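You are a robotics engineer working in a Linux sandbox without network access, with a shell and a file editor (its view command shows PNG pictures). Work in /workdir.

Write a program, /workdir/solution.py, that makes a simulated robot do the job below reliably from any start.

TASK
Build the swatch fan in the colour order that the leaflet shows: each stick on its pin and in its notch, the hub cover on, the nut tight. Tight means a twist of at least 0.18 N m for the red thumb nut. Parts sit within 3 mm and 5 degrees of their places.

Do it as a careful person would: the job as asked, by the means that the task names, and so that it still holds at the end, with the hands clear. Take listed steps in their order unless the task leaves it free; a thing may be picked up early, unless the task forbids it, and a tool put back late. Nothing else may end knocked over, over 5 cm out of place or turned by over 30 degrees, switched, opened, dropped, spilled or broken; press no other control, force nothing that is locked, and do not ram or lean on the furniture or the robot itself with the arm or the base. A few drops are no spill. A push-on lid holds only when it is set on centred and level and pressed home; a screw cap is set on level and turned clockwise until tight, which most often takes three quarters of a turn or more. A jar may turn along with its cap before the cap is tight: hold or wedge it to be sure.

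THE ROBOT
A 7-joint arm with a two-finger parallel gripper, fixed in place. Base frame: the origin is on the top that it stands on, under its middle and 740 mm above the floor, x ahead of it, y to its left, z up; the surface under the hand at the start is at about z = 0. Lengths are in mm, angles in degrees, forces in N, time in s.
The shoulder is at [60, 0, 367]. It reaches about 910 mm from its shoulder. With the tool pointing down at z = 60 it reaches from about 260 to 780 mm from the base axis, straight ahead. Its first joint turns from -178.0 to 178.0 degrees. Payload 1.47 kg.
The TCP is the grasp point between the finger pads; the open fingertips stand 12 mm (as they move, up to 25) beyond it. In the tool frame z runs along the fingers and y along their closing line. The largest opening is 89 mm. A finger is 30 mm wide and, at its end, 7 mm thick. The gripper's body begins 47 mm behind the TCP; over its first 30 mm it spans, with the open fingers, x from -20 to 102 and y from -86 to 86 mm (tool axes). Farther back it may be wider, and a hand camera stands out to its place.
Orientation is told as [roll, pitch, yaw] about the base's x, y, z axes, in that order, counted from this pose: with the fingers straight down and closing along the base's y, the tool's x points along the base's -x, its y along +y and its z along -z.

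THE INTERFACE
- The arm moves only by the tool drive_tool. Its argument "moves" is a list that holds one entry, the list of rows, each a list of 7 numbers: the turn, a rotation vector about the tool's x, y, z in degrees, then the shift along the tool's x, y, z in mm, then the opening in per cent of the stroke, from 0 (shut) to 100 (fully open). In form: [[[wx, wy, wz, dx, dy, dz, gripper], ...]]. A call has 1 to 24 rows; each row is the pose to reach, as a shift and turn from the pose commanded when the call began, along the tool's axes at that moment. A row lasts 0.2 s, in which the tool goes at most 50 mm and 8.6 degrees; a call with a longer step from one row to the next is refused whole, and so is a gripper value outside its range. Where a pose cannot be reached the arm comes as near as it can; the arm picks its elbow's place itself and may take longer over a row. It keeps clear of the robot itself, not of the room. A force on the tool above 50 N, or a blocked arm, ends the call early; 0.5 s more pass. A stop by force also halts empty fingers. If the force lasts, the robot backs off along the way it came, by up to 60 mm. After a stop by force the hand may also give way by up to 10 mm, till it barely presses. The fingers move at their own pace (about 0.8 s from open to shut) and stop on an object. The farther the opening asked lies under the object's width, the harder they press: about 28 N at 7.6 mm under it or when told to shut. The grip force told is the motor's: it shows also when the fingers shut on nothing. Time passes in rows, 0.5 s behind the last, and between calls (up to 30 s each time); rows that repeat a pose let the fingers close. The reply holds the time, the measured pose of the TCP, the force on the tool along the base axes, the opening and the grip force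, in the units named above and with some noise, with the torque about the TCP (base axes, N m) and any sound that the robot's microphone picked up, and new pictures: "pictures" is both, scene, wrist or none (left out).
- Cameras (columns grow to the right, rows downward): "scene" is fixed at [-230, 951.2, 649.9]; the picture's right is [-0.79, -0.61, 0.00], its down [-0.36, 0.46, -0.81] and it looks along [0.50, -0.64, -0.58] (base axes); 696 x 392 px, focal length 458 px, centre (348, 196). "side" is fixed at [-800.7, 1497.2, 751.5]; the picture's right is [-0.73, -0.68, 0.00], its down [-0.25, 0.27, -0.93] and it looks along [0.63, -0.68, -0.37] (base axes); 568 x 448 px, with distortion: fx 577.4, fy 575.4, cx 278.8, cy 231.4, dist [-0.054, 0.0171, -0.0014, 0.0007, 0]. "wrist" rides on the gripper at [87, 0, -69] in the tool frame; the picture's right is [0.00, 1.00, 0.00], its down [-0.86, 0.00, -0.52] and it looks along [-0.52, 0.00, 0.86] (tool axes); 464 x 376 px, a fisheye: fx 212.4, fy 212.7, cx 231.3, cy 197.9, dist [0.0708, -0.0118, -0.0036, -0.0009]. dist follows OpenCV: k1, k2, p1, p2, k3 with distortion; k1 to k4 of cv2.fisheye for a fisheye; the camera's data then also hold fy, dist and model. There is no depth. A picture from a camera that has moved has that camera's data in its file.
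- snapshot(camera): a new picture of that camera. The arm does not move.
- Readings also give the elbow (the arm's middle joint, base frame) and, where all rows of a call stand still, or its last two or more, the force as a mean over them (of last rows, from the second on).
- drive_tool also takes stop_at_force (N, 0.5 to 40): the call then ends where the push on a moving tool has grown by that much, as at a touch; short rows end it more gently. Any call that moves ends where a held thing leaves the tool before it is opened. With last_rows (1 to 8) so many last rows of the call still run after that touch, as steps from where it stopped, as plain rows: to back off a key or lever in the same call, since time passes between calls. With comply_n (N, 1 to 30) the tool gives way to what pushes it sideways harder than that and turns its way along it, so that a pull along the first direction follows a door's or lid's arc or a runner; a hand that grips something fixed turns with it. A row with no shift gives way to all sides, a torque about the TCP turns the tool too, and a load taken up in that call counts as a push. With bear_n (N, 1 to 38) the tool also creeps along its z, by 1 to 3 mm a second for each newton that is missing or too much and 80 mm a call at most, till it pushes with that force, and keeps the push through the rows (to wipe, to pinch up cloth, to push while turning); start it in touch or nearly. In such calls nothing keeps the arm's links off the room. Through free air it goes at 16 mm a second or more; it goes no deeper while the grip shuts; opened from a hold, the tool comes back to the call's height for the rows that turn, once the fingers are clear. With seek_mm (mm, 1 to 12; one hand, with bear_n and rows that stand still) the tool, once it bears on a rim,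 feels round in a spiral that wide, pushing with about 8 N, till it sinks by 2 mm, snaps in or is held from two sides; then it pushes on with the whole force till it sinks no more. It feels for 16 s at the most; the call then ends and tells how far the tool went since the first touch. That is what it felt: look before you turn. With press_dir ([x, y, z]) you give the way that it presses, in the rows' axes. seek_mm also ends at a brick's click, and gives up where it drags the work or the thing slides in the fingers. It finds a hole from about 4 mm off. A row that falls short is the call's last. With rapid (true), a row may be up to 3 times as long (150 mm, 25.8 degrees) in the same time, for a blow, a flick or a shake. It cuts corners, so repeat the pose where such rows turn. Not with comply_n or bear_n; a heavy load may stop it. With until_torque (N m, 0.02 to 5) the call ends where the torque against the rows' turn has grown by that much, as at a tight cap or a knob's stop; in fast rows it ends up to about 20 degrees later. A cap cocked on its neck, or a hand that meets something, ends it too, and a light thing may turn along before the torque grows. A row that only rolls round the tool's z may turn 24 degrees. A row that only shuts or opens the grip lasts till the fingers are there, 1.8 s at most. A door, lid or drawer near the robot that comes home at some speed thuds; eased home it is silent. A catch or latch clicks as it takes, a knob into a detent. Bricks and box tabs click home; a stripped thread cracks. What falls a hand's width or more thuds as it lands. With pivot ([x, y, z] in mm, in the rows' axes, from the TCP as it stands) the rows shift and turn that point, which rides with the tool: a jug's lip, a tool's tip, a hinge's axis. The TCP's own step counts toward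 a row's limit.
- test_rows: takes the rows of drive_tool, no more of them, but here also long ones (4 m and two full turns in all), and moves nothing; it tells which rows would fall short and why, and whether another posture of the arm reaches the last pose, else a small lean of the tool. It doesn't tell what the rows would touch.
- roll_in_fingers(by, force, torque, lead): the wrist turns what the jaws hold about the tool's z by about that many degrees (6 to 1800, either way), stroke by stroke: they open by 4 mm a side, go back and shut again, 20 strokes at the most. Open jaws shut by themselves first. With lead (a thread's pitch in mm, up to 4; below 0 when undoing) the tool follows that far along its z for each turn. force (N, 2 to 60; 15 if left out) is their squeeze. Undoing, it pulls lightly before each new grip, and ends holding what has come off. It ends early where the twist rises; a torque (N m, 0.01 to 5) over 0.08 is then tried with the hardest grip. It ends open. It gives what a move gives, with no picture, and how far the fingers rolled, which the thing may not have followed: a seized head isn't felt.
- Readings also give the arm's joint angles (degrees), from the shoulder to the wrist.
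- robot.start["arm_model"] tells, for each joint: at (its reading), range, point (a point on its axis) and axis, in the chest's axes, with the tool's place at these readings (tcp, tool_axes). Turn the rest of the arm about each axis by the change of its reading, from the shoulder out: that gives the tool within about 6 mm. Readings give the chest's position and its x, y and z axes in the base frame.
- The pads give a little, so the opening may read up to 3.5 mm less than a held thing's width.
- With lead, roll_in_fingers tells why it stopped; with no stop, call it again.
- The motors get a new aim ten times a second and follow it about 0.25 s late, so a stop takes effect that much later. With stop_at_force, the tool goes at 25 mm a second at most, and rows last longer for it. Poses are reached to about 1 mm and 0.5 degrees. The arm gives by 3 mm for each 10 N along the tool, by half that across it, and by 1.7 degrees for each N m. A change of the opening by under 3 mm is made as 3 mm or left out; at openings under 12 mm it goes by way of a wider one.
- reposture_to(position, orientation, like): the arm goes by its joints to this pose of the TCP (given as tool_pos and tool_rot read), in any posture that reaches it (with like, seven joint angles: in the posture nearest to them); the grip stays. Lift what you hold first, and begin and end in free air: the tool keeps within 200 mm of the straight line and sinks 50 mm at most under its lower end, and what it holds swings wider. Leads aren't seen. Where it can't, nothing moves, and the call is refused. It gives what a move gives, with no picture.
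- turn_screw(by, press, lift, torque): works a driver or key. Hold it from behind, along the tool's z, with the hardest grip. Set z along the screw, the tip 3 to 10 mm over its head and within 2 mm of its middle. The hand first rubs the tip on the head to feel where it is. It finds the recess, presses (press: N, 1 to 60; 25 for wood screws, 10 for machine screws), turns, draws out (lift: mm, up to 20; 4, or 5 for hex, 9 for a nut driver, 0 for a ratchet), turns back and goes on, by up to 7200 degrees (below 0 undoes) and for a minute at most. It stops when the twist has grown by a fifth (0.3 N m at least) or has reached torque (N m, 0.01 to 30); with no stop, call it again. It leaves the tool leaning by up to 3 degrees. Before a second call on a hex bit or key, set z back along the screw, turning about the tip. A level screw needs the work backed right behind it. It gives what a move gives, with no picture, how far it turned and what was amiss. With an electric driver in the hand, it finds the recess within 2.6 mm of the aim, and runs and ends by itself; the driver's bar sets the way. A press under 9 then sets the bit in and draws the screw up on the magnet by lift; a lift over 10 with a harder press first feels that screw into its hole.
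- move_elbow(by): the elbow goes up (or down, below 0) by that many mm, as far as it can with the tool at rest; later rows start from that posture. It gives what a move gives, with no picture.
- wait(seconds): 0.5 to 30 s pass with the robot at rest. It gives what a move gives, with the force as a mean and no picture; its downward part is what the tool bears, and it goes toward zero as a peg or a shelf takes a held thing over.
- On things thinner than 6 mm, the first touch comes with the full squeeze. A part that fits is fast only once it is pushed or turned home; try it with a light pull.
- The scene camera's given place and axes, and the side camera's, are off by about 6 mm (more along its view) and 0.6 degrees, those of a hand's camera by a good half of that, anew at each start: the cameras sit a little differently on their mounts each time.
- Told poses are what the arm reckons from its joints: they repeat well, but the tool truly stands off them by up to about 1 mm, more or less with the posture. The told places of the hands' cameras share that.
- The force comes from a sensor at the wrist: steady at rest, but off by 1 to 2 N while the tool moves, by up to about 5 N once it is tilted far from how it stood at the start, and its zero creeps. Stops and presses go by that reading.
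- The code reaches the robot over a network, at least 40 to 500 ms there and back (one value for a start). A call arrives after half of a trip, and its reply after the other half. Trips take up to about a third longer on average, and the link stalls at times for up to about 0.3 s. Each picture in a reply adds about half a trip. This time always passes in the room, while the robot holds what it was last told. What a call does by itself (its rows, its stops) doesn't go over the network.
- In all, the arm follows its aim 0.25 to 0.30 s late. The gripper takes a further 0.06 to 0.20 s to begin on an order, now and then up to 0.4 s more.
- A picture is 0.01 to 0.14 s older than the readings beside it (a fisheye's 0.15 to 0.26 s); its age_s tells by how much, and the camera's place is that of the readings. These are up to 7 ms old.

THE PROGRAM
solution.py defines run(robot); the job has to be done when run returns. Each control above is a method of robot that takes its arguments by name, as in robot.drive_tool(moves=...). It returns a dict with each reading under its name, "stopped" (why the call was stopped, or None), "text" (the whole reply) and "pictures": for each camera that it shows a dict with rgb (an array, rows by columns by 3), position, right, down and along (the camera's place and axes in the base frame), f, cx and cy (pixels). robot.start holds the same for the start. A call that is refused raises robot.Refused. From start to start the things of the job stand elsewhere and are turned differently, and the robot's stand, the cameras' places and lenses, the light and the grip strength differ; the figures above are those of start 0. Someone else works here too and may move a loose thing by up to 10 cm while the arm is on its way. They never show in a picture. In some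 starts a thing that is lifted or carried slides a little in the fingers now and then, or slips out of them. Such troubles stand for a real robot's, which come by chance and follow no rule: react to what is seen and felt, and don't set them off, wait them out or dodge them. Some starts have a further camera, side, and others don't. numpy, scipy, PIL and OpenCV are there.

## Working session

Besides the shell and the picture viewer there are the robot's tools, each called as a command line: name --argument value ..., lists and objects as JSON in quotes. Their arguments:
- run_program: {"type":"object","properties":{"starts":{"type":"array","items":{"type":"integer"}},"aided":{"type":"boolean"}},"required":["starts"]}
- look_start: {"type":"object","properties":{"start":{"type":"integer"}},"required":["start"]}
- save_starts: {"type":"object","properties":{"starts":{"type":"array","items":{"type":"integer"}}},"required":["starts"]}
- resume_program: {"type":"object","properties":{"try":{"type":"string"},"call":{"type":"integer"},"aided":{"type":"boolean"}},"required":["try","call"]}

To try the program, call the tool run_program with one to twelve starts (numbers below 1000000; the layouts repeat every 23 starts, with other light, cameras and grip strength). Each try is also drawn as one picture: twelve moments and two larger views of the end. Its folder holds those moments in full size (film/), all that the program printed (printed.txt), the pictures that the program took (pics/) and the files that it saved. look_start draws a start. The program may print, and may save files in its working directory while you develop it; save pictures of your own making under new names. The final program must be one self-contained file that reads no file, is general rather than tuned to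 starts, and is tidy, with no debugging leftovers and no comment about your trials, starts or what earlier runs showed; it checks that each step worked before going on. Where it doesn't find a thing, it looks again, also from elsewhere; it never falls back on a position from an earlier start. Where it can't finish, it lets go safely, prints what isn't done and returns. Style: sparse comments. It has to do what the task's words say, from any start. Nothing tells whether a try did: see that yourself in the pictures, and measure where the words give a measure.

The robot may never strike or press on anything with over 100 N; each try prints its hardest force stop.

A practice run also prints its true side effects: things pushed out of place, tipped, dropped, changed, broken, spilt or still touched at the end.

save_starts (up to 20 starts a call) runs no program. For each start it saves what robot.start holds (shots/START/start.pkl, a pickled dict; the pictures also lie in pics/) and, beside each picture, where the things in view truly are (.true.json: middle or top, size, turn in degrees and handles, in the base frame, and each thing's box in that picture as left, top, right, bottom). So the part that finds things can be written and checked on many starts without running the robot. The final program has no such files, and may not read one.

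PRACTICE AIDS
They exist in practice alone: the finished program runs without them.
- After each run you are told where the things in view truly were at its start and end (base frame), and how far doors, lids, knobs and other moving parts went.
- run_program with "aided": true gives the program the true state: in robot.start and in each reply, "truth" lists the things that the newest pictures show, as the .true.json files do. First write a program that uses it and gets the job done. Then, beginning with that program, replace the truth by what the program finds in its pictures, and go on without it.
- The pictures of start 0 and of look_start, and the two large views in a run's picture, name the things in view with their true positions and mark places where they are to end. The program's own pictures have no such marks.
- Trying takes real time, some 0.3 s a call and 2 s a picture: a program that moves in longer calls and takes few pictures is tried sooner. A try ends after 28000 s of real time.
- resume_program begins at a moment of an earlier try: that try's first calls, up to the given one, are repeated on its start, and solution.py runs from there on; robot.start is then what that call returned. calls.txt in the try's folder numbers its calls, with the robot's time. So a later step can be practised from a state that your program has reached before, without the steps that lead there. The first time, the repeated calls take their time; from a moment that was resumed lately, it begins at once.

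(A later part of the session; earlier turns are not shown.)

```bash
cd /workdir; ls; cat mk.sh; cat tail.py; cat runs/010_start16/trace.txt; cat runs/010_start16/printed.txt | head -30
```

```text
ba0.pkl
ba0.py
ba15.pkl
dev.py
exp1.py
kin.py
leaf.npy
leaf0.py
lib0.py
lib1.py
m0.png
m1.png
mk.sh
mont.py
pics
reach_tab.py
runs
shots
show_truth.py
solution.py
src
start0
t1.py
t2.py
t3.py
t4.py
t5.py
t6.py
t7.py
t_coarse.py
t_fit.py
t_ik.py
tab.py
tail.py
vis.py
#!/bin/bash
cd /workdir; python - "$@" <<'P'
import sys
fs=['src/a_geom.py','src/b_view.py','src/c_edges.py','src/d_arm.py']+sys.argv[1:]
open('solution.py','w').write('\n\n'.join(open(f).read() for f in fs))
P
# ---- development tracing
import pickle as _pk, time as _tm, os as _os, sys as _sys
_LOG=[]; _F=[None]; _J=[None]
def _six(m): return None if m is None else np.round(np.r_[m[:3,3],turn_of(m)],1).tolist()
def _say(*a):
    if _F[0] is None: _F[0]=open('trace.txt','w')
    j=_J[0]; print('%6.1f c%d p%d'%(j.arm.reply['t'] if j else 0,_N[0],len(_LOG)-1),*a,file=_F[0],flush=True)
_N=[0]
def _wrap(cls,name,show):
    f=getattr(cls,name)
    def g(self,*a,**k):
        try: r=f(self,*a,**k)
        except Exception as e:
            if not getattr(e,'_seen',0): e._seen=1; _say('!!',name,type(e).__name__,str(e)[:300]); print('!! t=%s %s: %s'%(_J[0].arm.reply['t'],name,str(e)[:110]))
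            raise
        s=show(self,r,*a,**k)
        if s is not None: _say(name,s)
        return r
    setattr(cls,name,g)
def _look(arm,v):
    j=_J[0]; _LOG.append((_sys._getframe(3).f_code.co_name,{k:x for k,x in arm.reply.items()},arm.mount,j.stand,j.held))
    with open('log.pkl','ab') as f: _pk.dump(_LOG[-1],f)
    _LOG[-1]=None
_last=[None]
def _fit(o,r,views,place,*a,**k):
    _last[0]=r
    if o is STAND_EDGES: _last.append(r.share)
    if _sys._getframe(2).f_code.co_name in ('pick','size_up','sits','calibrate'): return '%s %.2f %s'%(_sys._getframe(2).f_code.co_name,r.share,_six(inv(place)@r.place))+(' mount %s'%_six(r.shift) if 'mount' in k else '')
def _note(arm,r,reply):
    _N[0]+=1
    if reply.get('stopped') and _J[0]: return 'STOP %s F=%s'%(reply['stopped'][:150],reply['contact_force'])
_wrap(Arm,'look',_look); _wrap(Outline,'fit',_fit); _wrap(Arm,'note',_note)
_wrap(Arm,'move',lambda a,r,g,**k: None if r else 'SHORT %s %s'%(_six(inv(g)@a.tool),np.round(a.joints).tolist()))
_wrap(Arm,'grip',lambda a,r,o:'%s -> %s F=%s'%(o,a.width,a.reply['contact_force']))
_wrap(Arm,'travel',lambda a,r,g:'%s lean %.0f %s'%(np.round(a.tool[:3,3]).tolist(),tilt_of(a.tool@DOWN),np.round(a.joints).astype(int).tolist()))
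_wrap(Part,'spot',lambda p,r,*a: None if r is None and _sys._getframe(2).f_code.co_name=='take_stock' else '%s %s'%(p.name,_six(r)))
_wrap(Job,'spot_stand',lambda j,r,*a:'%s %.2f'%(_six(r),_last[-1]))
_wrap(Job,'hunches',lambda j,r,*a:[_six(x) for x in r])
_wrap(Job,'read_leaflet',lambda j,r:'%s %s'%(r,_six(j.arm.leaflet)))
_wrap(Job,'lower',lambda j,r,*a,**k:'%.1f F=%s'%(r,j.arm.reply['contact_force']))
_wrap(Job,'sits',lambda j,r,p,*a:'%s %s'%(p.name,r))
def _snap(j,name):
    st={k:v for k,v in j.__dict__.items() if k in('stand','trays','held')}
    st.update(places=[p.place for p in j.parts],seats={j.parts.index(p):s for p,s in j.seats.items()},mount=j.arm.mount,leaflet=j.arm.leaflet,opening=j.arm.opening,start={k:v for k,v in j.robot.start.items() if k!='pictures'})
    _pk.dump(st,open('state_%s.pkl'%name.replace(' ','_'),'wb')); return '===== '+name
_wrap(Job,'pick',lambda j,r,p,c:'%s held %s'%(p.name,_six(DOWN@j.held)))
_wrap(Job,'install',lambda j,r,p,*a:_snap(j,p.name))
_wrap(Job,'survey',lambda j,r:_snap(j,'survey'))
_init=Job.__init__
def _new(self,robot):
    _init(self,robot); _J[0]=self
Job.__init__=_new
   3.0 c3 p-1 travel [190.0, 395.0, 319.0] lean 0 [69, -10, 2, 129, 0, 61, -120]
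   4.2 c4 p0 spot_stand [190.9, 395.3, -1.2, 0.3, -0.0, -85.5] 0.96
   7.7 c5 p0 travel [191.0, 395.0, 320.0] lean 0 [68, -10, 4, 128, 1, 61, -1]
  12.3 c7 p1 travel [190.0, 395.0, 320.0] lean 0 [74, -10, -2, 128, 0, 61, 120]
  22.4 c9 p2 travel [482.0, 136.0, 320.0] lean 0 [26, -4, -8, 123, -1, 61, -164]
  23.5 c10 p3 !! travel Trouble there is no free way for the hand
!! t=23.5 travel: there is no free way for the hand
Not finished: there is no free way for the hand
```

```bash
cd /workdir; cat src/a_geom.py src/b_view.py
```

```text
"""Build the swatch fan: read the leaflet, set the ten sticks, then the cover and the nut.

Lengths are in mm and angles in degrees. A pose is a 4 x 4 matrix.
"""
import collections
import copy
import itertools

import cv2
import numpy as np
from scipy.ndimage import gaussian_filter1d, maximum_filter
from scipy.optimize import linear_sum_assignment
from scipy.spatial.transform import Rotation

inv, norm = np.linalg.inv, np.linalg.norm
X, Y, Z = np.eye(3)

BASE_TOP, HUB_TOP, EAR_TOP, STUD_TOP = 12.0, 22.0, 29.5, 54.0
HUB_RADIUS, PIN_CIRCLE, NOTCH_IN, NOTCH_OUT = 52.0, 44.0, 108.0, 118.0
SLOTS = 171.0 - 18.0 * np.arange(10)
STICK_THICK, STICK_HALF, RAIL_TOP, TRAY_FLOOR = 4.0, 5.35, 14.0, 4.0
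NAIL_X = [85.0, 88.0, 92.0, 100.0, 106.0, 111.0, 116.0, 121.0]
NAIL_HALF = [6.0, 8.3, 9.0, 9.1, 8.6, 7.0, 4.0, 0.0]
TRAY_LONG, TRAY_WIDE, TRAY_RIM = 130.0, 100.0, 17.0
COVER_RADIUS, COVER_HEIGHT, BOSS_RADIUS = 50.0, 16.0, 14.0
NUT_RADIUS, NUT_HEIGHT = 12.8, 14.0
LEAFLET_LEAN, LEAFLET_TOP = 30.0, 265.0
HIGH, MIDWAY, CARRY, OVER = 320.0, 170.0, 108.0, 92.0
MM_PER_CENT, LEAST_BEND, MOST_SWIVEL = 0.888, 30.0, 35.0

WHITE, WOOD, WINE, BRASS = (225, 223, 220), (205, 175, 135), (115, 50, 48), (175, 140, 60)
COLOURS = {
    "red": (193, 46, 52), "orange": (225, 133, 58), "yellow": (220, 198, 57),
    "green": (84, 169, 81), "teal": (43, 183, 190), "blue": (67, 93, 189),
    "purple": (128, 66, 170), "pink": (232, 146, 186), "brown": (119, 77, 58),
    "black": (50, 50, 49),
}


class Trouble(Exception):
    """A step did not work out."""


# ---------------------------------------------------------------- geometry

def wrap(angle):
    return (angle + 180.0) % 360.0 - 180.0


def heading(angle):
    a = np.radians(angle)
    return np.stack([np.cos(a), np.sin(a), 0 * a], -1)


def bearing(v):
    return float(np.degrees(np.arctan2(v[1], v[0])))


def pose(at=(0, 0, 0), turn=(0, 0, 0)):
    """The pose with its origin at `at`, turned by the rotation vector `turn`."""
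    m = np.eye(4)
    m[:3, :3] = cv2.Rodrigues(np.radians(np.asarray(turn, float)))[0]
    m[:3, 3] = at
    return m


def level(at, yaw):
    return pose(at, yaw * Z)


def apply(m, points):
    return np.asarray(points, float) @ m[:3, :3].T + m[:3, 3]


def turn_of(m):
    return Rotation.from_matrix(m[:3, :3]).as_rotvec(degrees=True)


def yaw_of(m):
    return bearing(m[:3, 0])


def tilt_of(m):
    return float(np.degrees(np.arccos(np.clip(m[2, 2], -1, 1))))


def apart(a, b):
    return norm(a[:3, 3] - b[:3, 3]), norm(turn_of(inv(a) @ b))


def box(xs, ys, zs):
    return np.array(list(itertools.product(xs, ys, zs)), float)


def ring(radius, z=0.0, count=24):
    return radius * heading(np.arange(count) * 360.0 / count) + z * Z


def line(a, b, count):
    return np.linspace(a, b, count + 1, dtype=float)


def frame(long, wide, z, count):
    corners = [(long, wide, z), (-long, wide, z), (-long, -wide, z), (long, -wide, z)]
    return np.vstack([line(corners[i - 1], corners[i], count)[1:] for i in range(4)])


DOWN = pose(turn=180 * Y)


def hand_at(at, yaw):
    """The tool pointing down, its camera looking toward `yaw`."""
    return level(at, yaw) @ DOWN


def tool_pose(reply):
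    m = pose(reply["tool_pos"])
    m[:3, :3] = Rotation.from_euler("xyz", reply["tool_rot"], degrees=True).as_matrix()
    return m @ DOWN


def fingertip(width):
    """How far the fingertips stand beyond the TCP at this opening."""
    return 25.4 - (width - 17.0) ** 2 / 410.0


def slot(k):
    """The place of stick k in the stand's frame."""
    return level(PIN_CIRCLE * heading(SLOTS[k]) + HUB_TOP * Z, SLOTS[k])


# ---------------------------------------------------------------- pictures

def tone(rgb):
    """Red-green, yellow-blue and lightness; a cast or a change of exposure only shifts them."""
    rgb = np.asarray(rgb, np.float32)
    r, g, b = np.moveaxis(rgb, -1, 0)
    total = r + g + b + 40
    return np.stack([(r - g) / total, (g - b) / total, 0.25 * np.log(total)], -1)


def pick(image, uv, how=cv2.INTER_LINEAR):
    flat = np.clip(uv.reshape(-1, 2), -9, 9999).astype(np.float32)
    grid = np.pad(flat, ((0, -len(flat) % 256), (0, 0))).reshape(-1, 256, 2)
    out = cv2.remap(image, grid, None, how).reshape(grid.shape[0] * 256, -1)
    return out[:len(flat)].reshape(uv.shape[:-1] + image.shape[2:])


def camera_pose(picture):
    m = pose(picture["position"])
    axes = np.array([picture["right"], picture["down"], picture["along"]]).T
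    m[:3, :3] = Rotation.from_matrix(axes).as_matrix()
    return m


class View:
    """A picture, its camera, and the mask of the pixels that show the room."""

    def __init__(self, picture):
        self.rgb = np.asarray(picture["rgb"], np.float32)
        self.told = self.pose = camera_pose(picture)
        self.focal = np.array([picture["f"], picture.get("fy", picture["f"])])
        self.middle = np.array([picture["cx"], picture["cy"]])
        self.dist = picture.get("dist")
        self.fisheye = picture.get("model") == "fisheye"
        self.mask = np.zeros(self.rgb.shape[:2], np.uint8)
        self.mask[2:-2, 2:-2] = 1
        if self.fisheye:
            v, u = np.indices(self.mask.shape)
            self.mask[np.hypot(u - self.middle[0], v - self.middle[1]) > 226] = 0
        self.light = 255 * (self.rgb / 255) ** 2.2
        self.tones = tone(cv2.GaussianBlur(self.rgb, (0, 0), 0.7))
        lit = self.rgb.min(2) * self.mask * (self.rgb.max(2) < 250)
        self.white = np.median(self.tones[lit >= np.percentile(lit, 96)], 0)

    def project(self, points, camera=None):
        x, y, z = np.moveaxis(apply(inv(self.pose if camera is None else camera), points), -1, 0)
        if self.fisheye:
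            r = np.maximum(np.hypot(x, y), 1e-9)
            t = np.minimum(np.arctan2(r, z), 1.5)
            scale = t * np.polyval([*self.dist[::-1], 1], t * t) / r
            u, v = x * scale, y * scale
        else:
            u, v = (np.clip(c / np.maximum(z, 1e-3), -1.5, 1.5) for c in (x, y))
            if self.dist is not None:
                k1, k2, p1, p2, k3 = self.dist
                r2 = u * u + v * v
                scale = np.polyval([k3, k2, k1, 1], r2)
                u, v = (u * scale + 2 * p1 * u * v + p2 * (r2 + 2 * u * u),
                        v * scale + 2 * p2 * u * v + p1 * (r2 + 2 * v * v))
        return np.stack([u, v], -1) * self.focal + self.middle

    def shows(self, uv):
        return pick(self.mask, uv, cv2.INTER_NEAREST) > 0

    def sample(self, points):
        uv = self.project(points)
        return pick(self.tones, uv), self.shows(uv)

    def without(self, bodies):
        """The same view with these convex bodies (each a set of points) masked."""
        view = copy.copy(self)
        view.mask = self.mask.copy()
        for body in bodies:
            hull = cv2.convexHull(np.round(self.project(body)).astype(np.int32))
            cv2.fillConvexPoly(view.mask, hull, 0)
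        return view


def hand_bodies(width):
    """What of the hand its own camera sees, in the tool frame."""
    tip, half = fingertip(width), width / 2
    bodies = [box((-20, 26), (y, y + 26), (-45, -90)) for y in range(-52, 52, 26)]
    for side in (-1, 1):
        bodies += [box((-16, 16), side * np.array([half - 0.8, half + 8.5]), (tip + 2, tip - 20)),
                   box((-17, 17), side * np.array([half - 0.8, half + 16]), (tip - 14, tip - 50)),
                   box((-19, 19), side * np.array([half + 2, half + 26]), (tip - 36, tip - 62)),
                   box((-19, 19), side * np.array([half + 2, half + 55]), (tip - 54, tip - 75))]
    return bodies


def stick_bodies(place):
    return [apply(place, box((x, x + 32), (-7, 7), (0, 4))) for x in (-8, 22, 52)] + [
        apply(place, box((82, 121), (-10.5, 10.5), (0, 5)))]


def cover_bodies(place):
    return [apply(place, np.vstack([ring(COVER_RADIUS + 2), ring(BOSS_RADIUS, COVER_HEIGHT)]))]


def nut_bodies(place):
    return [apply(place, np.vstack([ring(NUT_RADIUS + 2, z) for z in (0, NUT_HEIGHT)]))]


# ---------------------------------------------------------------- finding things roughly

class Pattern:
    """A thing as coloured spots: (points, colour, weight) each.

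    The first, `size` in radius, is what catches the eye against the colour of the second.
    """

    def __init__(self, spots, size, yaw_step):
        self.points = np.vstack([np.atleast_2d(p) for p, _, _ in spots])
        counts = [len(np.atleast_2d(p)) for p, _, _ in spots]
        self.tones = np.repeat([tone(c) for _, c, _ in spots], counts, 0)
        self.weights = np.repeat([w / n for (_, _, w), n in zip(spots, counts)], counts)
        self.eye = np.atleast_2d(spots[0][0]).mean(0)
        self.ground, self.contrast = tone(spots[1][1]) - tone(WHITE), tone(spots[0][1]) - tone(spots[1][1])
        self.size, self.yaw_step = size, yaw_step

    def score(self, view, places, z):
        """The correlation with the picture at each place: rows of the eye's x, y and the yaw."""
        a = np.radians(places[:, 2:])
        x, y = (self.points - self.eye)[:, :2].T
        points = np.stack(np.broadcast_arrays(
            places[:, :1] + np.cos(a) * x - np.sin(a) * y,
            places[:, 1:2] + np.sin(a) * x + np.cos(a) * y, self.points[:, 2] + z), -1)
        seen, shown = view.sample(points)
        w = (shown * self.weights)[..., None]
        total = w.sum(1, keepdims=True) + 1e-9
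        seen, want = (t - (w * t).sum(1, keepdims=True) / total for t in (seen, self.tones))
        both, first, second = ((w * p * q).sum((1, 2)) for p, q in ((seen, want), (seen, seen), (want, want)))
        share = total[:, 0, 0] / self.weights.sum()
        return both / np.sqrt((first + 0.03 * second) * second + 1e-12) * np.minimum(1, share / 0.8)

    def seeds(self, view, z, near, span, count):
        step = self.size / 3
        axis = np.arange(-span, span, step)
        grid = np.stack(np.broadcast_arrays(near[0] + axis[:, None], near[1] + axis, self.eye[2] + z), -1)
        seen, shown = view.sample(grid)
        tint, contrast = (t * [1, 1, 0.4] for t in (seen - view.white - self.ground, self.contrast))
        share = np.clip(tint @ contrast / (contrast @ contrast), 0, 1.2)
        off = ((tint - share[..., None] * contrast) ** 2).sum(-1)
        like = (np.minimum(share, 1) * np.exp(-off / (0.15 * contrast @ contrast + 0.003)) * shown).astype(np.float32)
        blob = cv2.GaussianBlur(like, (0, 0), 1.7) - 0.9 * cv2.GaussianBlur(like, (0, 0), 5)
        peaks = np.argwhere((blob == maximum_filter(blob, 5)) & (blob > 0.02))
        peaks = peaks[np.argsort(-blob[tuple(peaks.T)])[:count]]
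        return grid[tuple(peaks.T)][:, :2]

    def climb(self, view, place, z):
        moves = box(*[(0, -1, 1)] * 2, (0, -1, 1) if self.yaw_step < 360 else (0,))
        step = np.array([self.size / 3, self.size / 3, self.yaw_step / 2])
        for _ in range(24):
            scores = self.score(view, place + moves * step, z)
            best = int(scores.argmax())
            place = place + moves[best] * step
            step = step if best else step / 2
            if step[0] < 0.25:
                break
        return float(scores[best]), place

    def search(self, view, z=0.0, near=(0, 0), span=900.0, count=12):
        """Likely poses with their scores, the best first."""
        yaws = np.arange(0.0, 360.0, self.yaw_step)
        nudges = np.vstack([np.zeros(3), ring(self.size / 3.5, 0, 6)])
        tries = []
        for seed in self.seeds(view, z, near, span, count):
            places = np.c_[np.tile(seed, (len(yaws), 1)), yaws][:, None] + nudges
            scores = self.score(view, places.reshape(-1, 3), z).reshape(len(yaws), -1)
            best = scores.max(1)
            tops = np.flatnonzero(best == maximum_filter(best, 3, mode="wrap"))
            tries += [(best[i], places[i, scores[i].argmax()]) for i in tops[np.argsort(-best[tops])[:4]]]
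        found = [self.climb(view, p, z) for _, p in sorted(tries, key=lambda t: -t[0])[:8]]
        return [(s, level((x, y, z), yaw) @ pose(-self.eye * [1, 1, 0]))
                for s, (x, y, yaw) in sorted(found, key=lambda t: -t[0])]


def disc(radius, z=0.0):
    return np.vstack([ring(radius * r, z, n) for r, n in ((0.35, 5), (0.8, 11))])


def stand_pattern(hub):
    arc = np.arange(-30.0, 211.0, 12.0)
    rim = np.arange(0.0, 181.0, 9.0)
    return Pattern([
        (np.vstack([disc(40, HUB_TOP), ring(48, HUB_TOP, 16)]), hub, 1.0),
        (np.vstack([r * heading(arc) for r in (64, 94)]) + BASE_TOP * Z, WHITE, 1.5),
        (np.vstack([113 * heading(SLOTS + d) for d in (-3, 0, 3)]) + HUB_TOP * Z, WINE, 1.0),
        (113 * heading(SLOTS[1:] + 9) + BASE_TOP * Z, (185, 180, 178), 0.3),
        (box((-112, 112), (-12, -28, -44), (BASE_TOP,)), WHITE, 0.4),
        (np.vstack([box(range(-110, 111, 20), (-72,), (0,)), 145 * heading(rim)]), WOOD, 0.8),
    ], 50, 6)


def nail_half(x):
    return np.interp(x, NAIL_X, NAIL_HALF)


def nail_points():
    return np.array([(x, s * nail_half(x), 4) for x in (88, 92, 96, 100, 104, 108, 112, 115)
                     for s in (-0.75, -0.4, 0.4, 0.75)])


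def handle_points():
    return box([*range(6, 42, 5), *range(62, 82, 4)], (-3, 0, 3), (4,))


def stick_pattern(colour):
    around = [(x, s * (nail_half(x) + 3), 3) for x in (88, 94, 100, 106, 110, 114, 118) for s in (-1, 1)]
    return Pattern([
        (nail_points(), COLOURS[colour], 1.0),
        (around + [(123, 0, 3)], (190, 183, 175), 1.0),
        (handle_points(), WHITE, 1.0),
        (box(range(20, 68, 6), (-9, 9), (2,)), (165, 158, 150), 0.6),
    ], 10, 6)


def cover_pattern():
    return Pattern([(np.vstack([disc(50, 3), ring(46, 3)]), BRASS, 1.2), (ring(55, 1), WHITE, 1.0)], 45, 360)


def nut_pattern():
    return Pattern([(np.vstack([ring(9.5, z, 10) for z in (4, 10, 14)]), (170, 45, 45), 1.0),
                    (ring(22, 7), (190, 180, 170), 1.0)], 13, 360)


def on_sheet(points):
    """From right and up on the leaflet to its frame, whose origin is the middle of its lower edge."""
    points = np.asarray(points, float)
    lean = np.radians(LEAFLET_LEAN)
    return points[..., :1] * X + points[..., 1:2] * np.array([0, np.sin(lean), np.cos(lean)])


PLAN_MIDDLE, PRINT_SHADE = np.array([133.7, 49.3, 0]), 0.05


def leaflet_pattern():
    ochre, paper, grey = (160, 120, 55), (190, 180, 175), (145, 132, 125)
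    lower = np.arange(-190, 191, 20)
    spots = [
        (PLAN_MIDDLE + np.vstack([ring(10, 0, 8), ring(15.5, 0, 12)]), ochre, 1.0),
        (PLAN_MIDDLE + box((-41, -26, 26, 41), (-5, -17), (0,)), grey, 0.5),
        (PLAN_MIDDLE + ring(2, 0, 4), (115, 45, 40), 0.3),
        (PLAN_MIDDLE + np.vstack([70 * heading(SLOTS[1:-1]), box(range(-50, 51, 20), (-29,), (0,))]), paper, 1.0),
        (box(range(75, 195, 8), (132, 138), (0,)), (115, 108, 105), 0.3),
        ((-2, 62, 0) + ring(12, 0, 10), ochre, 0.6),
        ((-135, 60, 0) + ring(14, 0, 10), ochre, 0.5),
        ((-123, 130, 0) + ring(6, 0, 6), (95, 35, 32), 0.3),
        ((-133.5, 187, 0) + disc(21), (75, 38, 38), 0.5),
        (np.vstack([(u, 176, 0) + disc(16) for u in (6, 132.5)]), (130, 88, 85), 0.4),
        (np.vstack([box(lower, (16,), (0,)), box((-50, -25, 0, 25, 50), (130,), (0,)),
                    box((-66, 66), (30, 60, 100, 160, 185), (0,))]), paper, 2.0),
    ]
    return Pattern([(on_sheet(p), c, w) for p, c, w in spots], 20, 4)


STAND, COVERED_STAND, LEAFLET = stand_pattern(WINE), stand_pattern(BRASS), leaflet_pattern()


def leaflet_bodies(place):
    return [apply(place, on_sheet(box(np.linspace(u, u + 105, 3), np.linspace(0, 305, 5), (0,))))
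            for u in range(-210, 210, 105)]


def tone_of(view, points):
    seen, shown = view.sample(points)
    return np.median(seen[shown], 0) if shown.mean() > 0.4 else np.full(3, np.nan)


def colour_gaps(tint):
    """How far a tone, taken against white, lies from each of the colours, however vivid the camera is."""
    known = tone(list(COLOURS.values())) - tone(WHITE)
    return np.min([norm((known * [gain, gain, 1] - tint) * [1, 1, 0.7], axis=1)
                   for gain in (0.6, 0.7, 0.85, 1.0, 1.15, 1.3)], 0)


def colour_of(view, stick):
    gaps = colour_gaps(tone_of(view, apply(stick, nail_points())) - tone_of(view, apply(stick, handle_points())))
    return list(COLOURS)[gaps.argmin()] if gaps.min() < 0.12 else None


def read_order(view, leaflet):
    """The colours of the leaflet's view from above, left to right; None if they aren't plain."""
    gaps = []
    for angle in SLOTS:
        around = PLAN_MIDDLE + apply(level((0, 0, 0), angle), box(range(52, 60), range(-7, 8), (0,)))
        seen, shown = view.sample(apply(leaflet, on_sheet(around)))
        if shown.mean() < 0.9:
            return None
        seen = seen[np.argsort(seen[:, 2])]
        gaps.append(colour_gaps(np.median(seen[:25], 0) - np.median(seen[-25:], 0) + PRINT_SHADE * Z))
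    gaps = np.array(gaps)
    rows, names = linear_sum_assignment(gaps)
    plain = gaps[rows, names].max() < 0.13 and (gaps.argmin(1) == names).sum() >= 8
    return [list(COLOURS)[i] for i in names] if plain else None
```

```bash
cd /workdir; cat src/c_edges.py src/d_arm.py
```

```text
# ---------------------------------------------------------------- measuring things by their edges

BRIGHTER, DARKER, LESS_BLUE, ANY = np.ones(3) / 3 ** 0.5, -np.ones(3) / 3 ** 0.5, -Z, np.zeros(3)
HIDDEN = np.nan


def wall(path, foot, change, place=np.eye(4)):
    """Pieces of a wall's top edge, with the thing to the left of the path.

    Where the wall faces the camera, its foot is the outline instead. `change` is the way that
    the colour goes from the thing outward.
    """
    path = apply(place, path)
    along = np.diff(path, axis=0)
    along /= norm(along, axis=1, keepdims=True)
    return [((a + b) / 2, t, np.cross(t, Z), (a[2] + b[2]) / 2 - foot, change)
            for a, b, t in zip(path, path[1:], along)]


def arc(radius, z, count, first=0.0, last=360.0):
    return radius * heading(np.linspace(first, last, count + 1)) + z * Z


class Outline:
    """A thing's edges, as groups of short pieces."""

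    def __init__(self, *groups):
        self.tops, self.along, self.outward, self.depths, self.change = map(np.array, zip(*sum(groups, [])))
        self.groups = np.repeat(np.arange(len(groups)), [len(group) for group in groups])

    def measure(self, view, camera, place, reach):
        """For each piece in sight: its point, the edge near it (pixel, normal), whether there is one, its group."""
        eye = apply(inv(place), camera[:3, 3])
        facing = ((eye - self.tops) * self.outward).sum(1) > 0
        points = self.tops - np.where(facing, self.depths, 0)[:, None] * Z
        usable = np.flatnonzero(np.isfinite(points[:, 2]))
        uv, ahead, outside = (view.project(apply(place, (points + 0.3 * d)[usable]), camera)
                              for d in (0, self.along, self.outward))
        tangent = (ahead - uv) / (norm(ahead - uv, axis=1, keepdims=True) + 1e-9)
        normal = tangent[:, ::-1] * [-1, 1]
        normal *= np.where(((outside - uv) * normal).sum(1) < 0, -1, 1)[:, None]
        shown = view.shows(uv + 2 * normal) & view.shows(uv - 2 * normal)
        usable, uv, tangent, normal = usable[shown], uv[shown], tangent[shown], normal[shown]
        if not len(usable):
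            return points[usable], uv, normal, np.zeros(0, bool), usable
        steps = np.arange(-reach - 2, reach + 2.1, 0.25)
        scan = uv[:, None] + steps[:, None] * normal[:, None]
        profile = sum(pick(view.light, scan + s * tangent[:, None], cv2.INTER_CUBIC) for s in (-1, 0, 1)) / 3
        slope = 4 * gaussian_filter1d(profile, 2.5, axis=1, order=1)
        change = self.change[usable]
        strength = np.where(change.any(1)[:, None], (slope * change[:, None]).sum(2), 0.6 * norm(slope, axis=2))
        before, peak, after = strength[:, 7:-9], strength[:, 8:-8], strength[:, 9:-7]
        least = 0.02 * norm(profile, axis=2).max(1, keepdims=True) + 1.5
        worth = peak * ((peak > before) & (peak >= after) & (peak > least) & view.shows(scan[:, 8:-8]))
        best = np.arange(len(uv)), (worth * np.exp(-(steps[8:-8] / reach) ** 2)).argmax(1)
        a, b, c = before[best], peak[best], after[best]
        offset = steps[8:-8][best[1]] + 0.25 * np.clip((a - c) / (2 * (a - 2 * b + c) - 1e-9), -1, 1)
        return points[usable], uv + offset[:, None] * normal, normal, worth[best] > 0, self.groups[usable]

    def fit(self, views, place, spread, pivot=0 * Z, reaches=(7, 4, 3, 2, 2), mount=(0,) * 6):
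        """The pose that best lays the outline on the pictures, within `spread` of `place`.

        Also gives the share of the outline that was found there, and the camera's shift on its
        mount, if `mount` leaves that free.
        """
        scale = np.r_[spread, mount, np.full(3 * len(views), 0.4 if len(views) > 1 else 0)]
        free = np.eye(len(scale))[scale > 0]

        def state(x):
            d = (x @ free) * scale
            shift = pose(d[6:9], d[9:12])
            cameras = [pose(e) @ v.pose @ shift for v, e in zip(views, d[12:].reshape(-1, 3))]
            return place @ pose(pivot + d[:3], d[3:6]) @ pose(-pivot), shift, cameras

        def misses(x):
            thing, _, cameras = state(x)
            return np.concatenate([((v.project(apply(thing, p), c) - uv) * n).sum(1)
                                   for v, c, (p, uv, n, _, _) in zip(views, cameras, edges)])

        x = np.zeros(len(free))
        for reach in reaches:
            thing, _, cameras = state(x)
            edges = [self.measure(v, c, thing, reach) for v, c in zip(views, cameras)]
            found = np.concatenate([e[3] for e in edges])
            miss = misses(x)
            slopes = np.array([(misses(x + 0.01 * e) - miss) / 0.01 for e in np.eye(len(x))])
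            step = 0 * x
            for tolerance in reach * np.array([1, 0.6, 0.4, 0.25, 0.2, 0.2]):
                weighted = slopes * found * 3 / (1 + ((miss + step @ slopes) / tolerance) ** 2)
                step = -np.linalg.solve(weighted @ slopes.T + np.eye(len(x)), weighted @ miss + x)
            x = x + step
        thing, shift, _ = state(x)
        agree, groups = found & (abs(misses(x)) < 0.8), np.concatenate([e[4] for e in edges])
        shares = [agree[groups == g].mean() for g in np.flatnonzero(np.bincount(groups) >= 6)]
        return Fit(thing, sum(shares) / max(len(shares), 2), shift)


def stand_outline():
    hub = wall(arc(51.8, HUB_TOP, 48, -20, 200), BASE_TOP, BRIGHTER)
    for first in (212, 290):
        hub += wall(arc(50, HUB_TOP + STICK_THICK, 12, first, first + 38), BASE_TOP, BRIGHTER)
    base, notches = [], []
    for a, b in (((-110, -55.2), (-40, -55.2)), ((40, -55.2), (110, -55.2)),
                 ((124, -44), (124, 0)), ((-124, 0), (-124, -44))):
        base += wall(line((*a, BASE_TOP), (*b, BASE_TOP), 10), HIDDEN, LESS_BLUE)
    for angle in SLOTS:
        place = level((0, 0, 0), angle)
        notches += wall(line((NOTCH_IN, 5, HUB_TOP), (NOTCH_IN, -5, HUB_TOP), 3), BASE_TOP, BRIGHTER, place)
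        notches += wall(line((NOTCH_OUT, -4, HUB_TOP), (NOTCH_OUT, 4, HUB_TOP), 2), BASE_TOP, BRIGHTER, place)
        for side in (-1, 1):
            ear = line((113 + 4 * side, 11.1 * side, EAR_TOP), (113 - 4 * side, 11.1 * side, EAR_TOP), 3)
            notches += wall(ear, BASE_TOP, BRIGHTER, place)
            notches += [(apply(place, (NOTCH_IN, 11.1 * side, z)), Z, side * place[:3, 1], HIDDEN, BRIGHTER)
                        for z in (16, 20, 24)]
    return Outline(hub, base, notches)


def stick_outline():
    top = STICK_THICK
    eye = wall(arc(2.5, top, 12)[::-1], top, DARKER) + wall(line((-6, 3.6, top), (-6, -3.6, top), 4), top, DARKER)
    sides, nail = [], []
    for side in (-1, 1):
        for first, last, half, count in ((-3, 7, 5.3, 5), (17, 68, 5.45, 17)):
            sides += wall(line((first, side * 5.3, top), (last, side * half, top), count)[::-side], top, DARKER)
        xs = np.arange(89.0, 121.1, 2.0)
        nail += wall(np.c_[xs, side * (nail_half(xs) + 0.15), 0 * xs + 1.2][::-side], 1.2, ANY)
    return Outline(eye, sides, nail)


def cover_outline():
    return Outline(wall(arc(COVER_RADIUS, 3, 60), 3, ANY), wall(arc(3.5, COVER_HEIGHT, 10)[::-1], COVER_HEIGHT, DARKER))


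def nut_outline():
    return Outline(wall(arc(NUT_RADIUS, NUT_HEIGHT, 30), 0, ANY), wall(arc(3, NUT_HEIGHT, 10)[::-1], NUT_HEIGHT, DARKER))


Fit = collections.namedtuple("Fit", "place share shift")
STAND_EDGES = stand_outline()
# ---------------------------------------------------------------- the arm

class Chain:
    """The arm's joints, as robot.start describes them."""

    def __init__(self, start):
        model = start["arm_model"]
        chest, tool = pose(start["chest position"]), pose(model["tcp"])
        chest[:3, :3] = Rotation.from_matrix(np.array(start["chest axes"]).T).as_matrix()
        tool[:3, :3] = Rotation.from_matrix(np.array(model["tool_axes"]).T).as_matrix()
        self.tool, self.zero = chest @ tool, np.array(model["at"])
        self.points, self.axes = apply(chest, model["point"]), model["axis"] @ chest[:3, :3].T
        self.axes /= norm(self.axes, axis=1, keepdims=True)
        self.low, self.high = np.array(model["range"]).T + [[4], [-4]]
        self.low[2], self.high[2], self.low[3] = -MOST_SWIVEL, MOST_SWIVEL, LEAST_BEND
        self.foot = self.points[0] * [1, 1, 0]

    def forward(self, joints):
        """The tool's pose, and how it moves for each joint's turn in radians."""
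        m, points, axes = np.eye(4), [], []
        for point, axis, angle in zip(self.points, self.axes, joints - self.zero):
            points.append(apply(m, point))
            axes.append(m[:3, :3] @ axis)
            step = pose(turn=axis * angle)
            step[:3, 3] = point - step[:3, :3] @ point
            m = m @ step
        tool = m @ self.tool
        return tool, np.vstack([np.cross(axes, tool[:3, 3] - points).T / 300, np.transpose(axes)])

    def solve(self, goal):
        """Joints for this pose with the arm as nearly in an upright plane as it can be, or None."""
        azimuth = bearing(apply(goal, -247 * Z) - self.foot)
        joints = np.array([azimuth, 30, 0, 120, 0, 30, wrap(180 + azimuth - yaw_of(goal @ DOWN))])
        for count in range(40):
            joints = np.clip(joints, self.low, self.high)
            tool, slopes = self.forward(joints)
            error = np.r_[(goal - tool)[:3, 3] / 300, np.radians(turn_of(goal @ inv(tool)))]
            if count > 12 and norm(error) < 1e-3:
                return joints
            stiff = np.array([0, 0, 1e-3, 0, 1e-4, 0, 0]) * (count < 12)
            free = np.ones(7)
            for _ in range(3):
                a = slopes * free
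                step = np.linalg.solve(a.T @ a + np.diag(stiff + 1e-5), a.T @ error - stiff * np.radians(joints) * free)
                free[(joints <= self.low) & (step < 0) | (joints >= self.high) & (step > 0)] = 0
            step = np.degrees(step) * free
            joints = joints + step * min(1, 20 / (abs(step).max() + 1e-9))
        return None

    def leaned(self, goal, lean, pivot):
        """The pose with the tool tipped about `pivot`, pointing away from the robot if lean > 0."""
        out = heading(bearing(pivot - self.foot))
        return pose(pivot, lean * np.cross(out, Z)) @ pose(-pivot) @ goal

    def leans(self, at):
        sign = 1 if norm(at[:2] - self.foot[:2]) > 400 else -1
        return sign * np.arange(0.0, 45.0, 2.5)

    def nearest(self, goal):
        """The pose with the least lean added that brings it within reach."""
        for lean in self.leans(goal[:3, 3]):
            tipped = self.leaned(goal, lean, goal[:3, 3])
            if self.solve(tipped) is not None:
                return tipped
        raise Trouble("a place is out of reach")


HAND_HULL = np.vstack([box((-15, 15), (-30, 30), (25, -10)), box((-75, 50), (0,), (22,)),
                       box((-20, 40, 102), (-86, -43, 0, 43, 86), (-47, -100)),
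                       box((-70, 0, 70), (-70, 0, 70), (-150, -200, -250))])


class Arm:
    def __init__(self, robot):
        self.robot, self.chain = robot, Chain(robot.start)
        self.opening = robot.start["width"]
        self.mount = np.eye(4)
        self.leaflet = None
        self.note(robot.start)

    def note(self, reply):
        self.reply, self.tool, self.width = reply, tool_pose(reply), reply["width"]
        self.joints = np.array(reply["joint angles"], float)

    def view(self, picture):
        view = View(picture)
        view.pose = view.told @ self.mount
        return view.without([apply(self.tool, body) for body in hand_bodies(self.width)])

    def look(self):
        self.drive([np.zeros(6)] * 2, pictures="wrist")
        return self.view(self.reply["pictures"]["wrist"])

    def drive(self, steps, **options):
        rows = [[*map(float, step), min(100.0, self.opening / MM_PER_CENT)] for step in steps]
        self.note(self.robot.drive_tool(moves=[rows], **options))

    def grip(self, opening):
        self.opening = opening
        self.drive([np.zeros(6)] * 3)

    def move(self, goal, pace=30.0, **options):
        """Go straight toward the pose, ending on a short row, which lands best. True if it got there."""
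        step = inv(self.tool) @ goal
        turn, shift = turn_of(step), step[:3, 3]
        count = int(min(22, np.ceil(max(norm(shift) / pace, norm(turn) / 6, 1))))
        shares = list(np.arange(1, count + 1) / count)
        if norm(shift) / count > 5:
            shares.insert(-1, 1 - 3 / norm(shift))
        self.drive([share * np.r_[turn, shift] for share in shares], **options)
        distance, angle = apart(self.tool, goal)
        return distance < 2.5 and angle < 2 and not self.reply["stopped"]

    def go(self, goal, **options):
        if not self.move(goal, **options):
            raise Trouble("the hand was held up on its way")

    def rise(self, height):
        """Go straight up to this height, leaning on the way where the reach asks for it."""
        rest = height - self.tool[2, 3]
        if rest > 30:
            self.move(pose(20 * Z) @ self.tool, pace=10)
            rest = height - self.tool[2, 3]
        if rest > 3:
            self.move(self.chain.nearest(pose(rest * Z) @ self.tool))

    def in_free_air(self, tool, floor):
        points = apply(tool, HAND_HULL)
        if self.leaflet is None:
            return points[:, 2].min() > max(floor, min(LEAFLET_TOP + 20, self.lowest() - 5))
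        x, y, z = apply(inv(self.leaflet), points).T
        inside = (abs(x) < 240) & (y > z * np.tan(np.radians(LEAFLET_LEAN)) - 35) & (y < 225) & (z < LEAFLET_TOP + 25)
        return points[:, 2].min() > floor and not inside.any()

    def lowest(self):
        return apply(self.tool, HAND_HULL)[:, 2].min()

    def route(self, goal):
        """Postures that lead to the pose through free air, over a higher way if need be."""
        end = self.chain.solve(goal)
        floor = min(self.lowest(), apply(goal, HAND_HULL)[:, 2].min()) - 12
        for height in (0, 180, 260, 360):
            stops = [self.joints]
            for m in (self.tool, goal):
                if m[2, 3] < height:
                    stops.append(self.chain.solve(self.chain.nearest(pose((height - m[2, 3]) * Z) @ m)))
            stops.append(end)
            ways = [np.linspace(a, b, 14)[2:-1] for a, b in zip(stops, stops[1:])]
            if all(self.in_free_air(self.chain.forward(joints)[0], floor) for joints in np.vstack(ways)):
                return stops[1:]
        raise Trouble("there is no free way for the hand")

    def reposture(self, joints, goal):
        turn = Rotation.from_matrix((goal @ DOWN)[:3, :3]).as_euler("xyz", degrees=True)
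        self.note(self.robot.reposture_to(position=goal[:3, 3].tolist(), orientation=turn.tolist(), like=joints.tolist()))
        if apart(self.tool, goal)[0] > 8:
            raise Trouble("the arm was held up on its way")

    def travel(self, goal):
        """Go by the joints to a pose in free air, or to the nearest that is in reach."""
        goal = self.chain.nearest(goal)
        for stop in self.route(goal):
            parts = int(abs(stop - self.joints)[0] // 70) + 1
            for joints in np.linspace(self.joints, stop, parts + 1)[1:]:
                self.reposture(joints, self.chain.forward(joints)[0])
```

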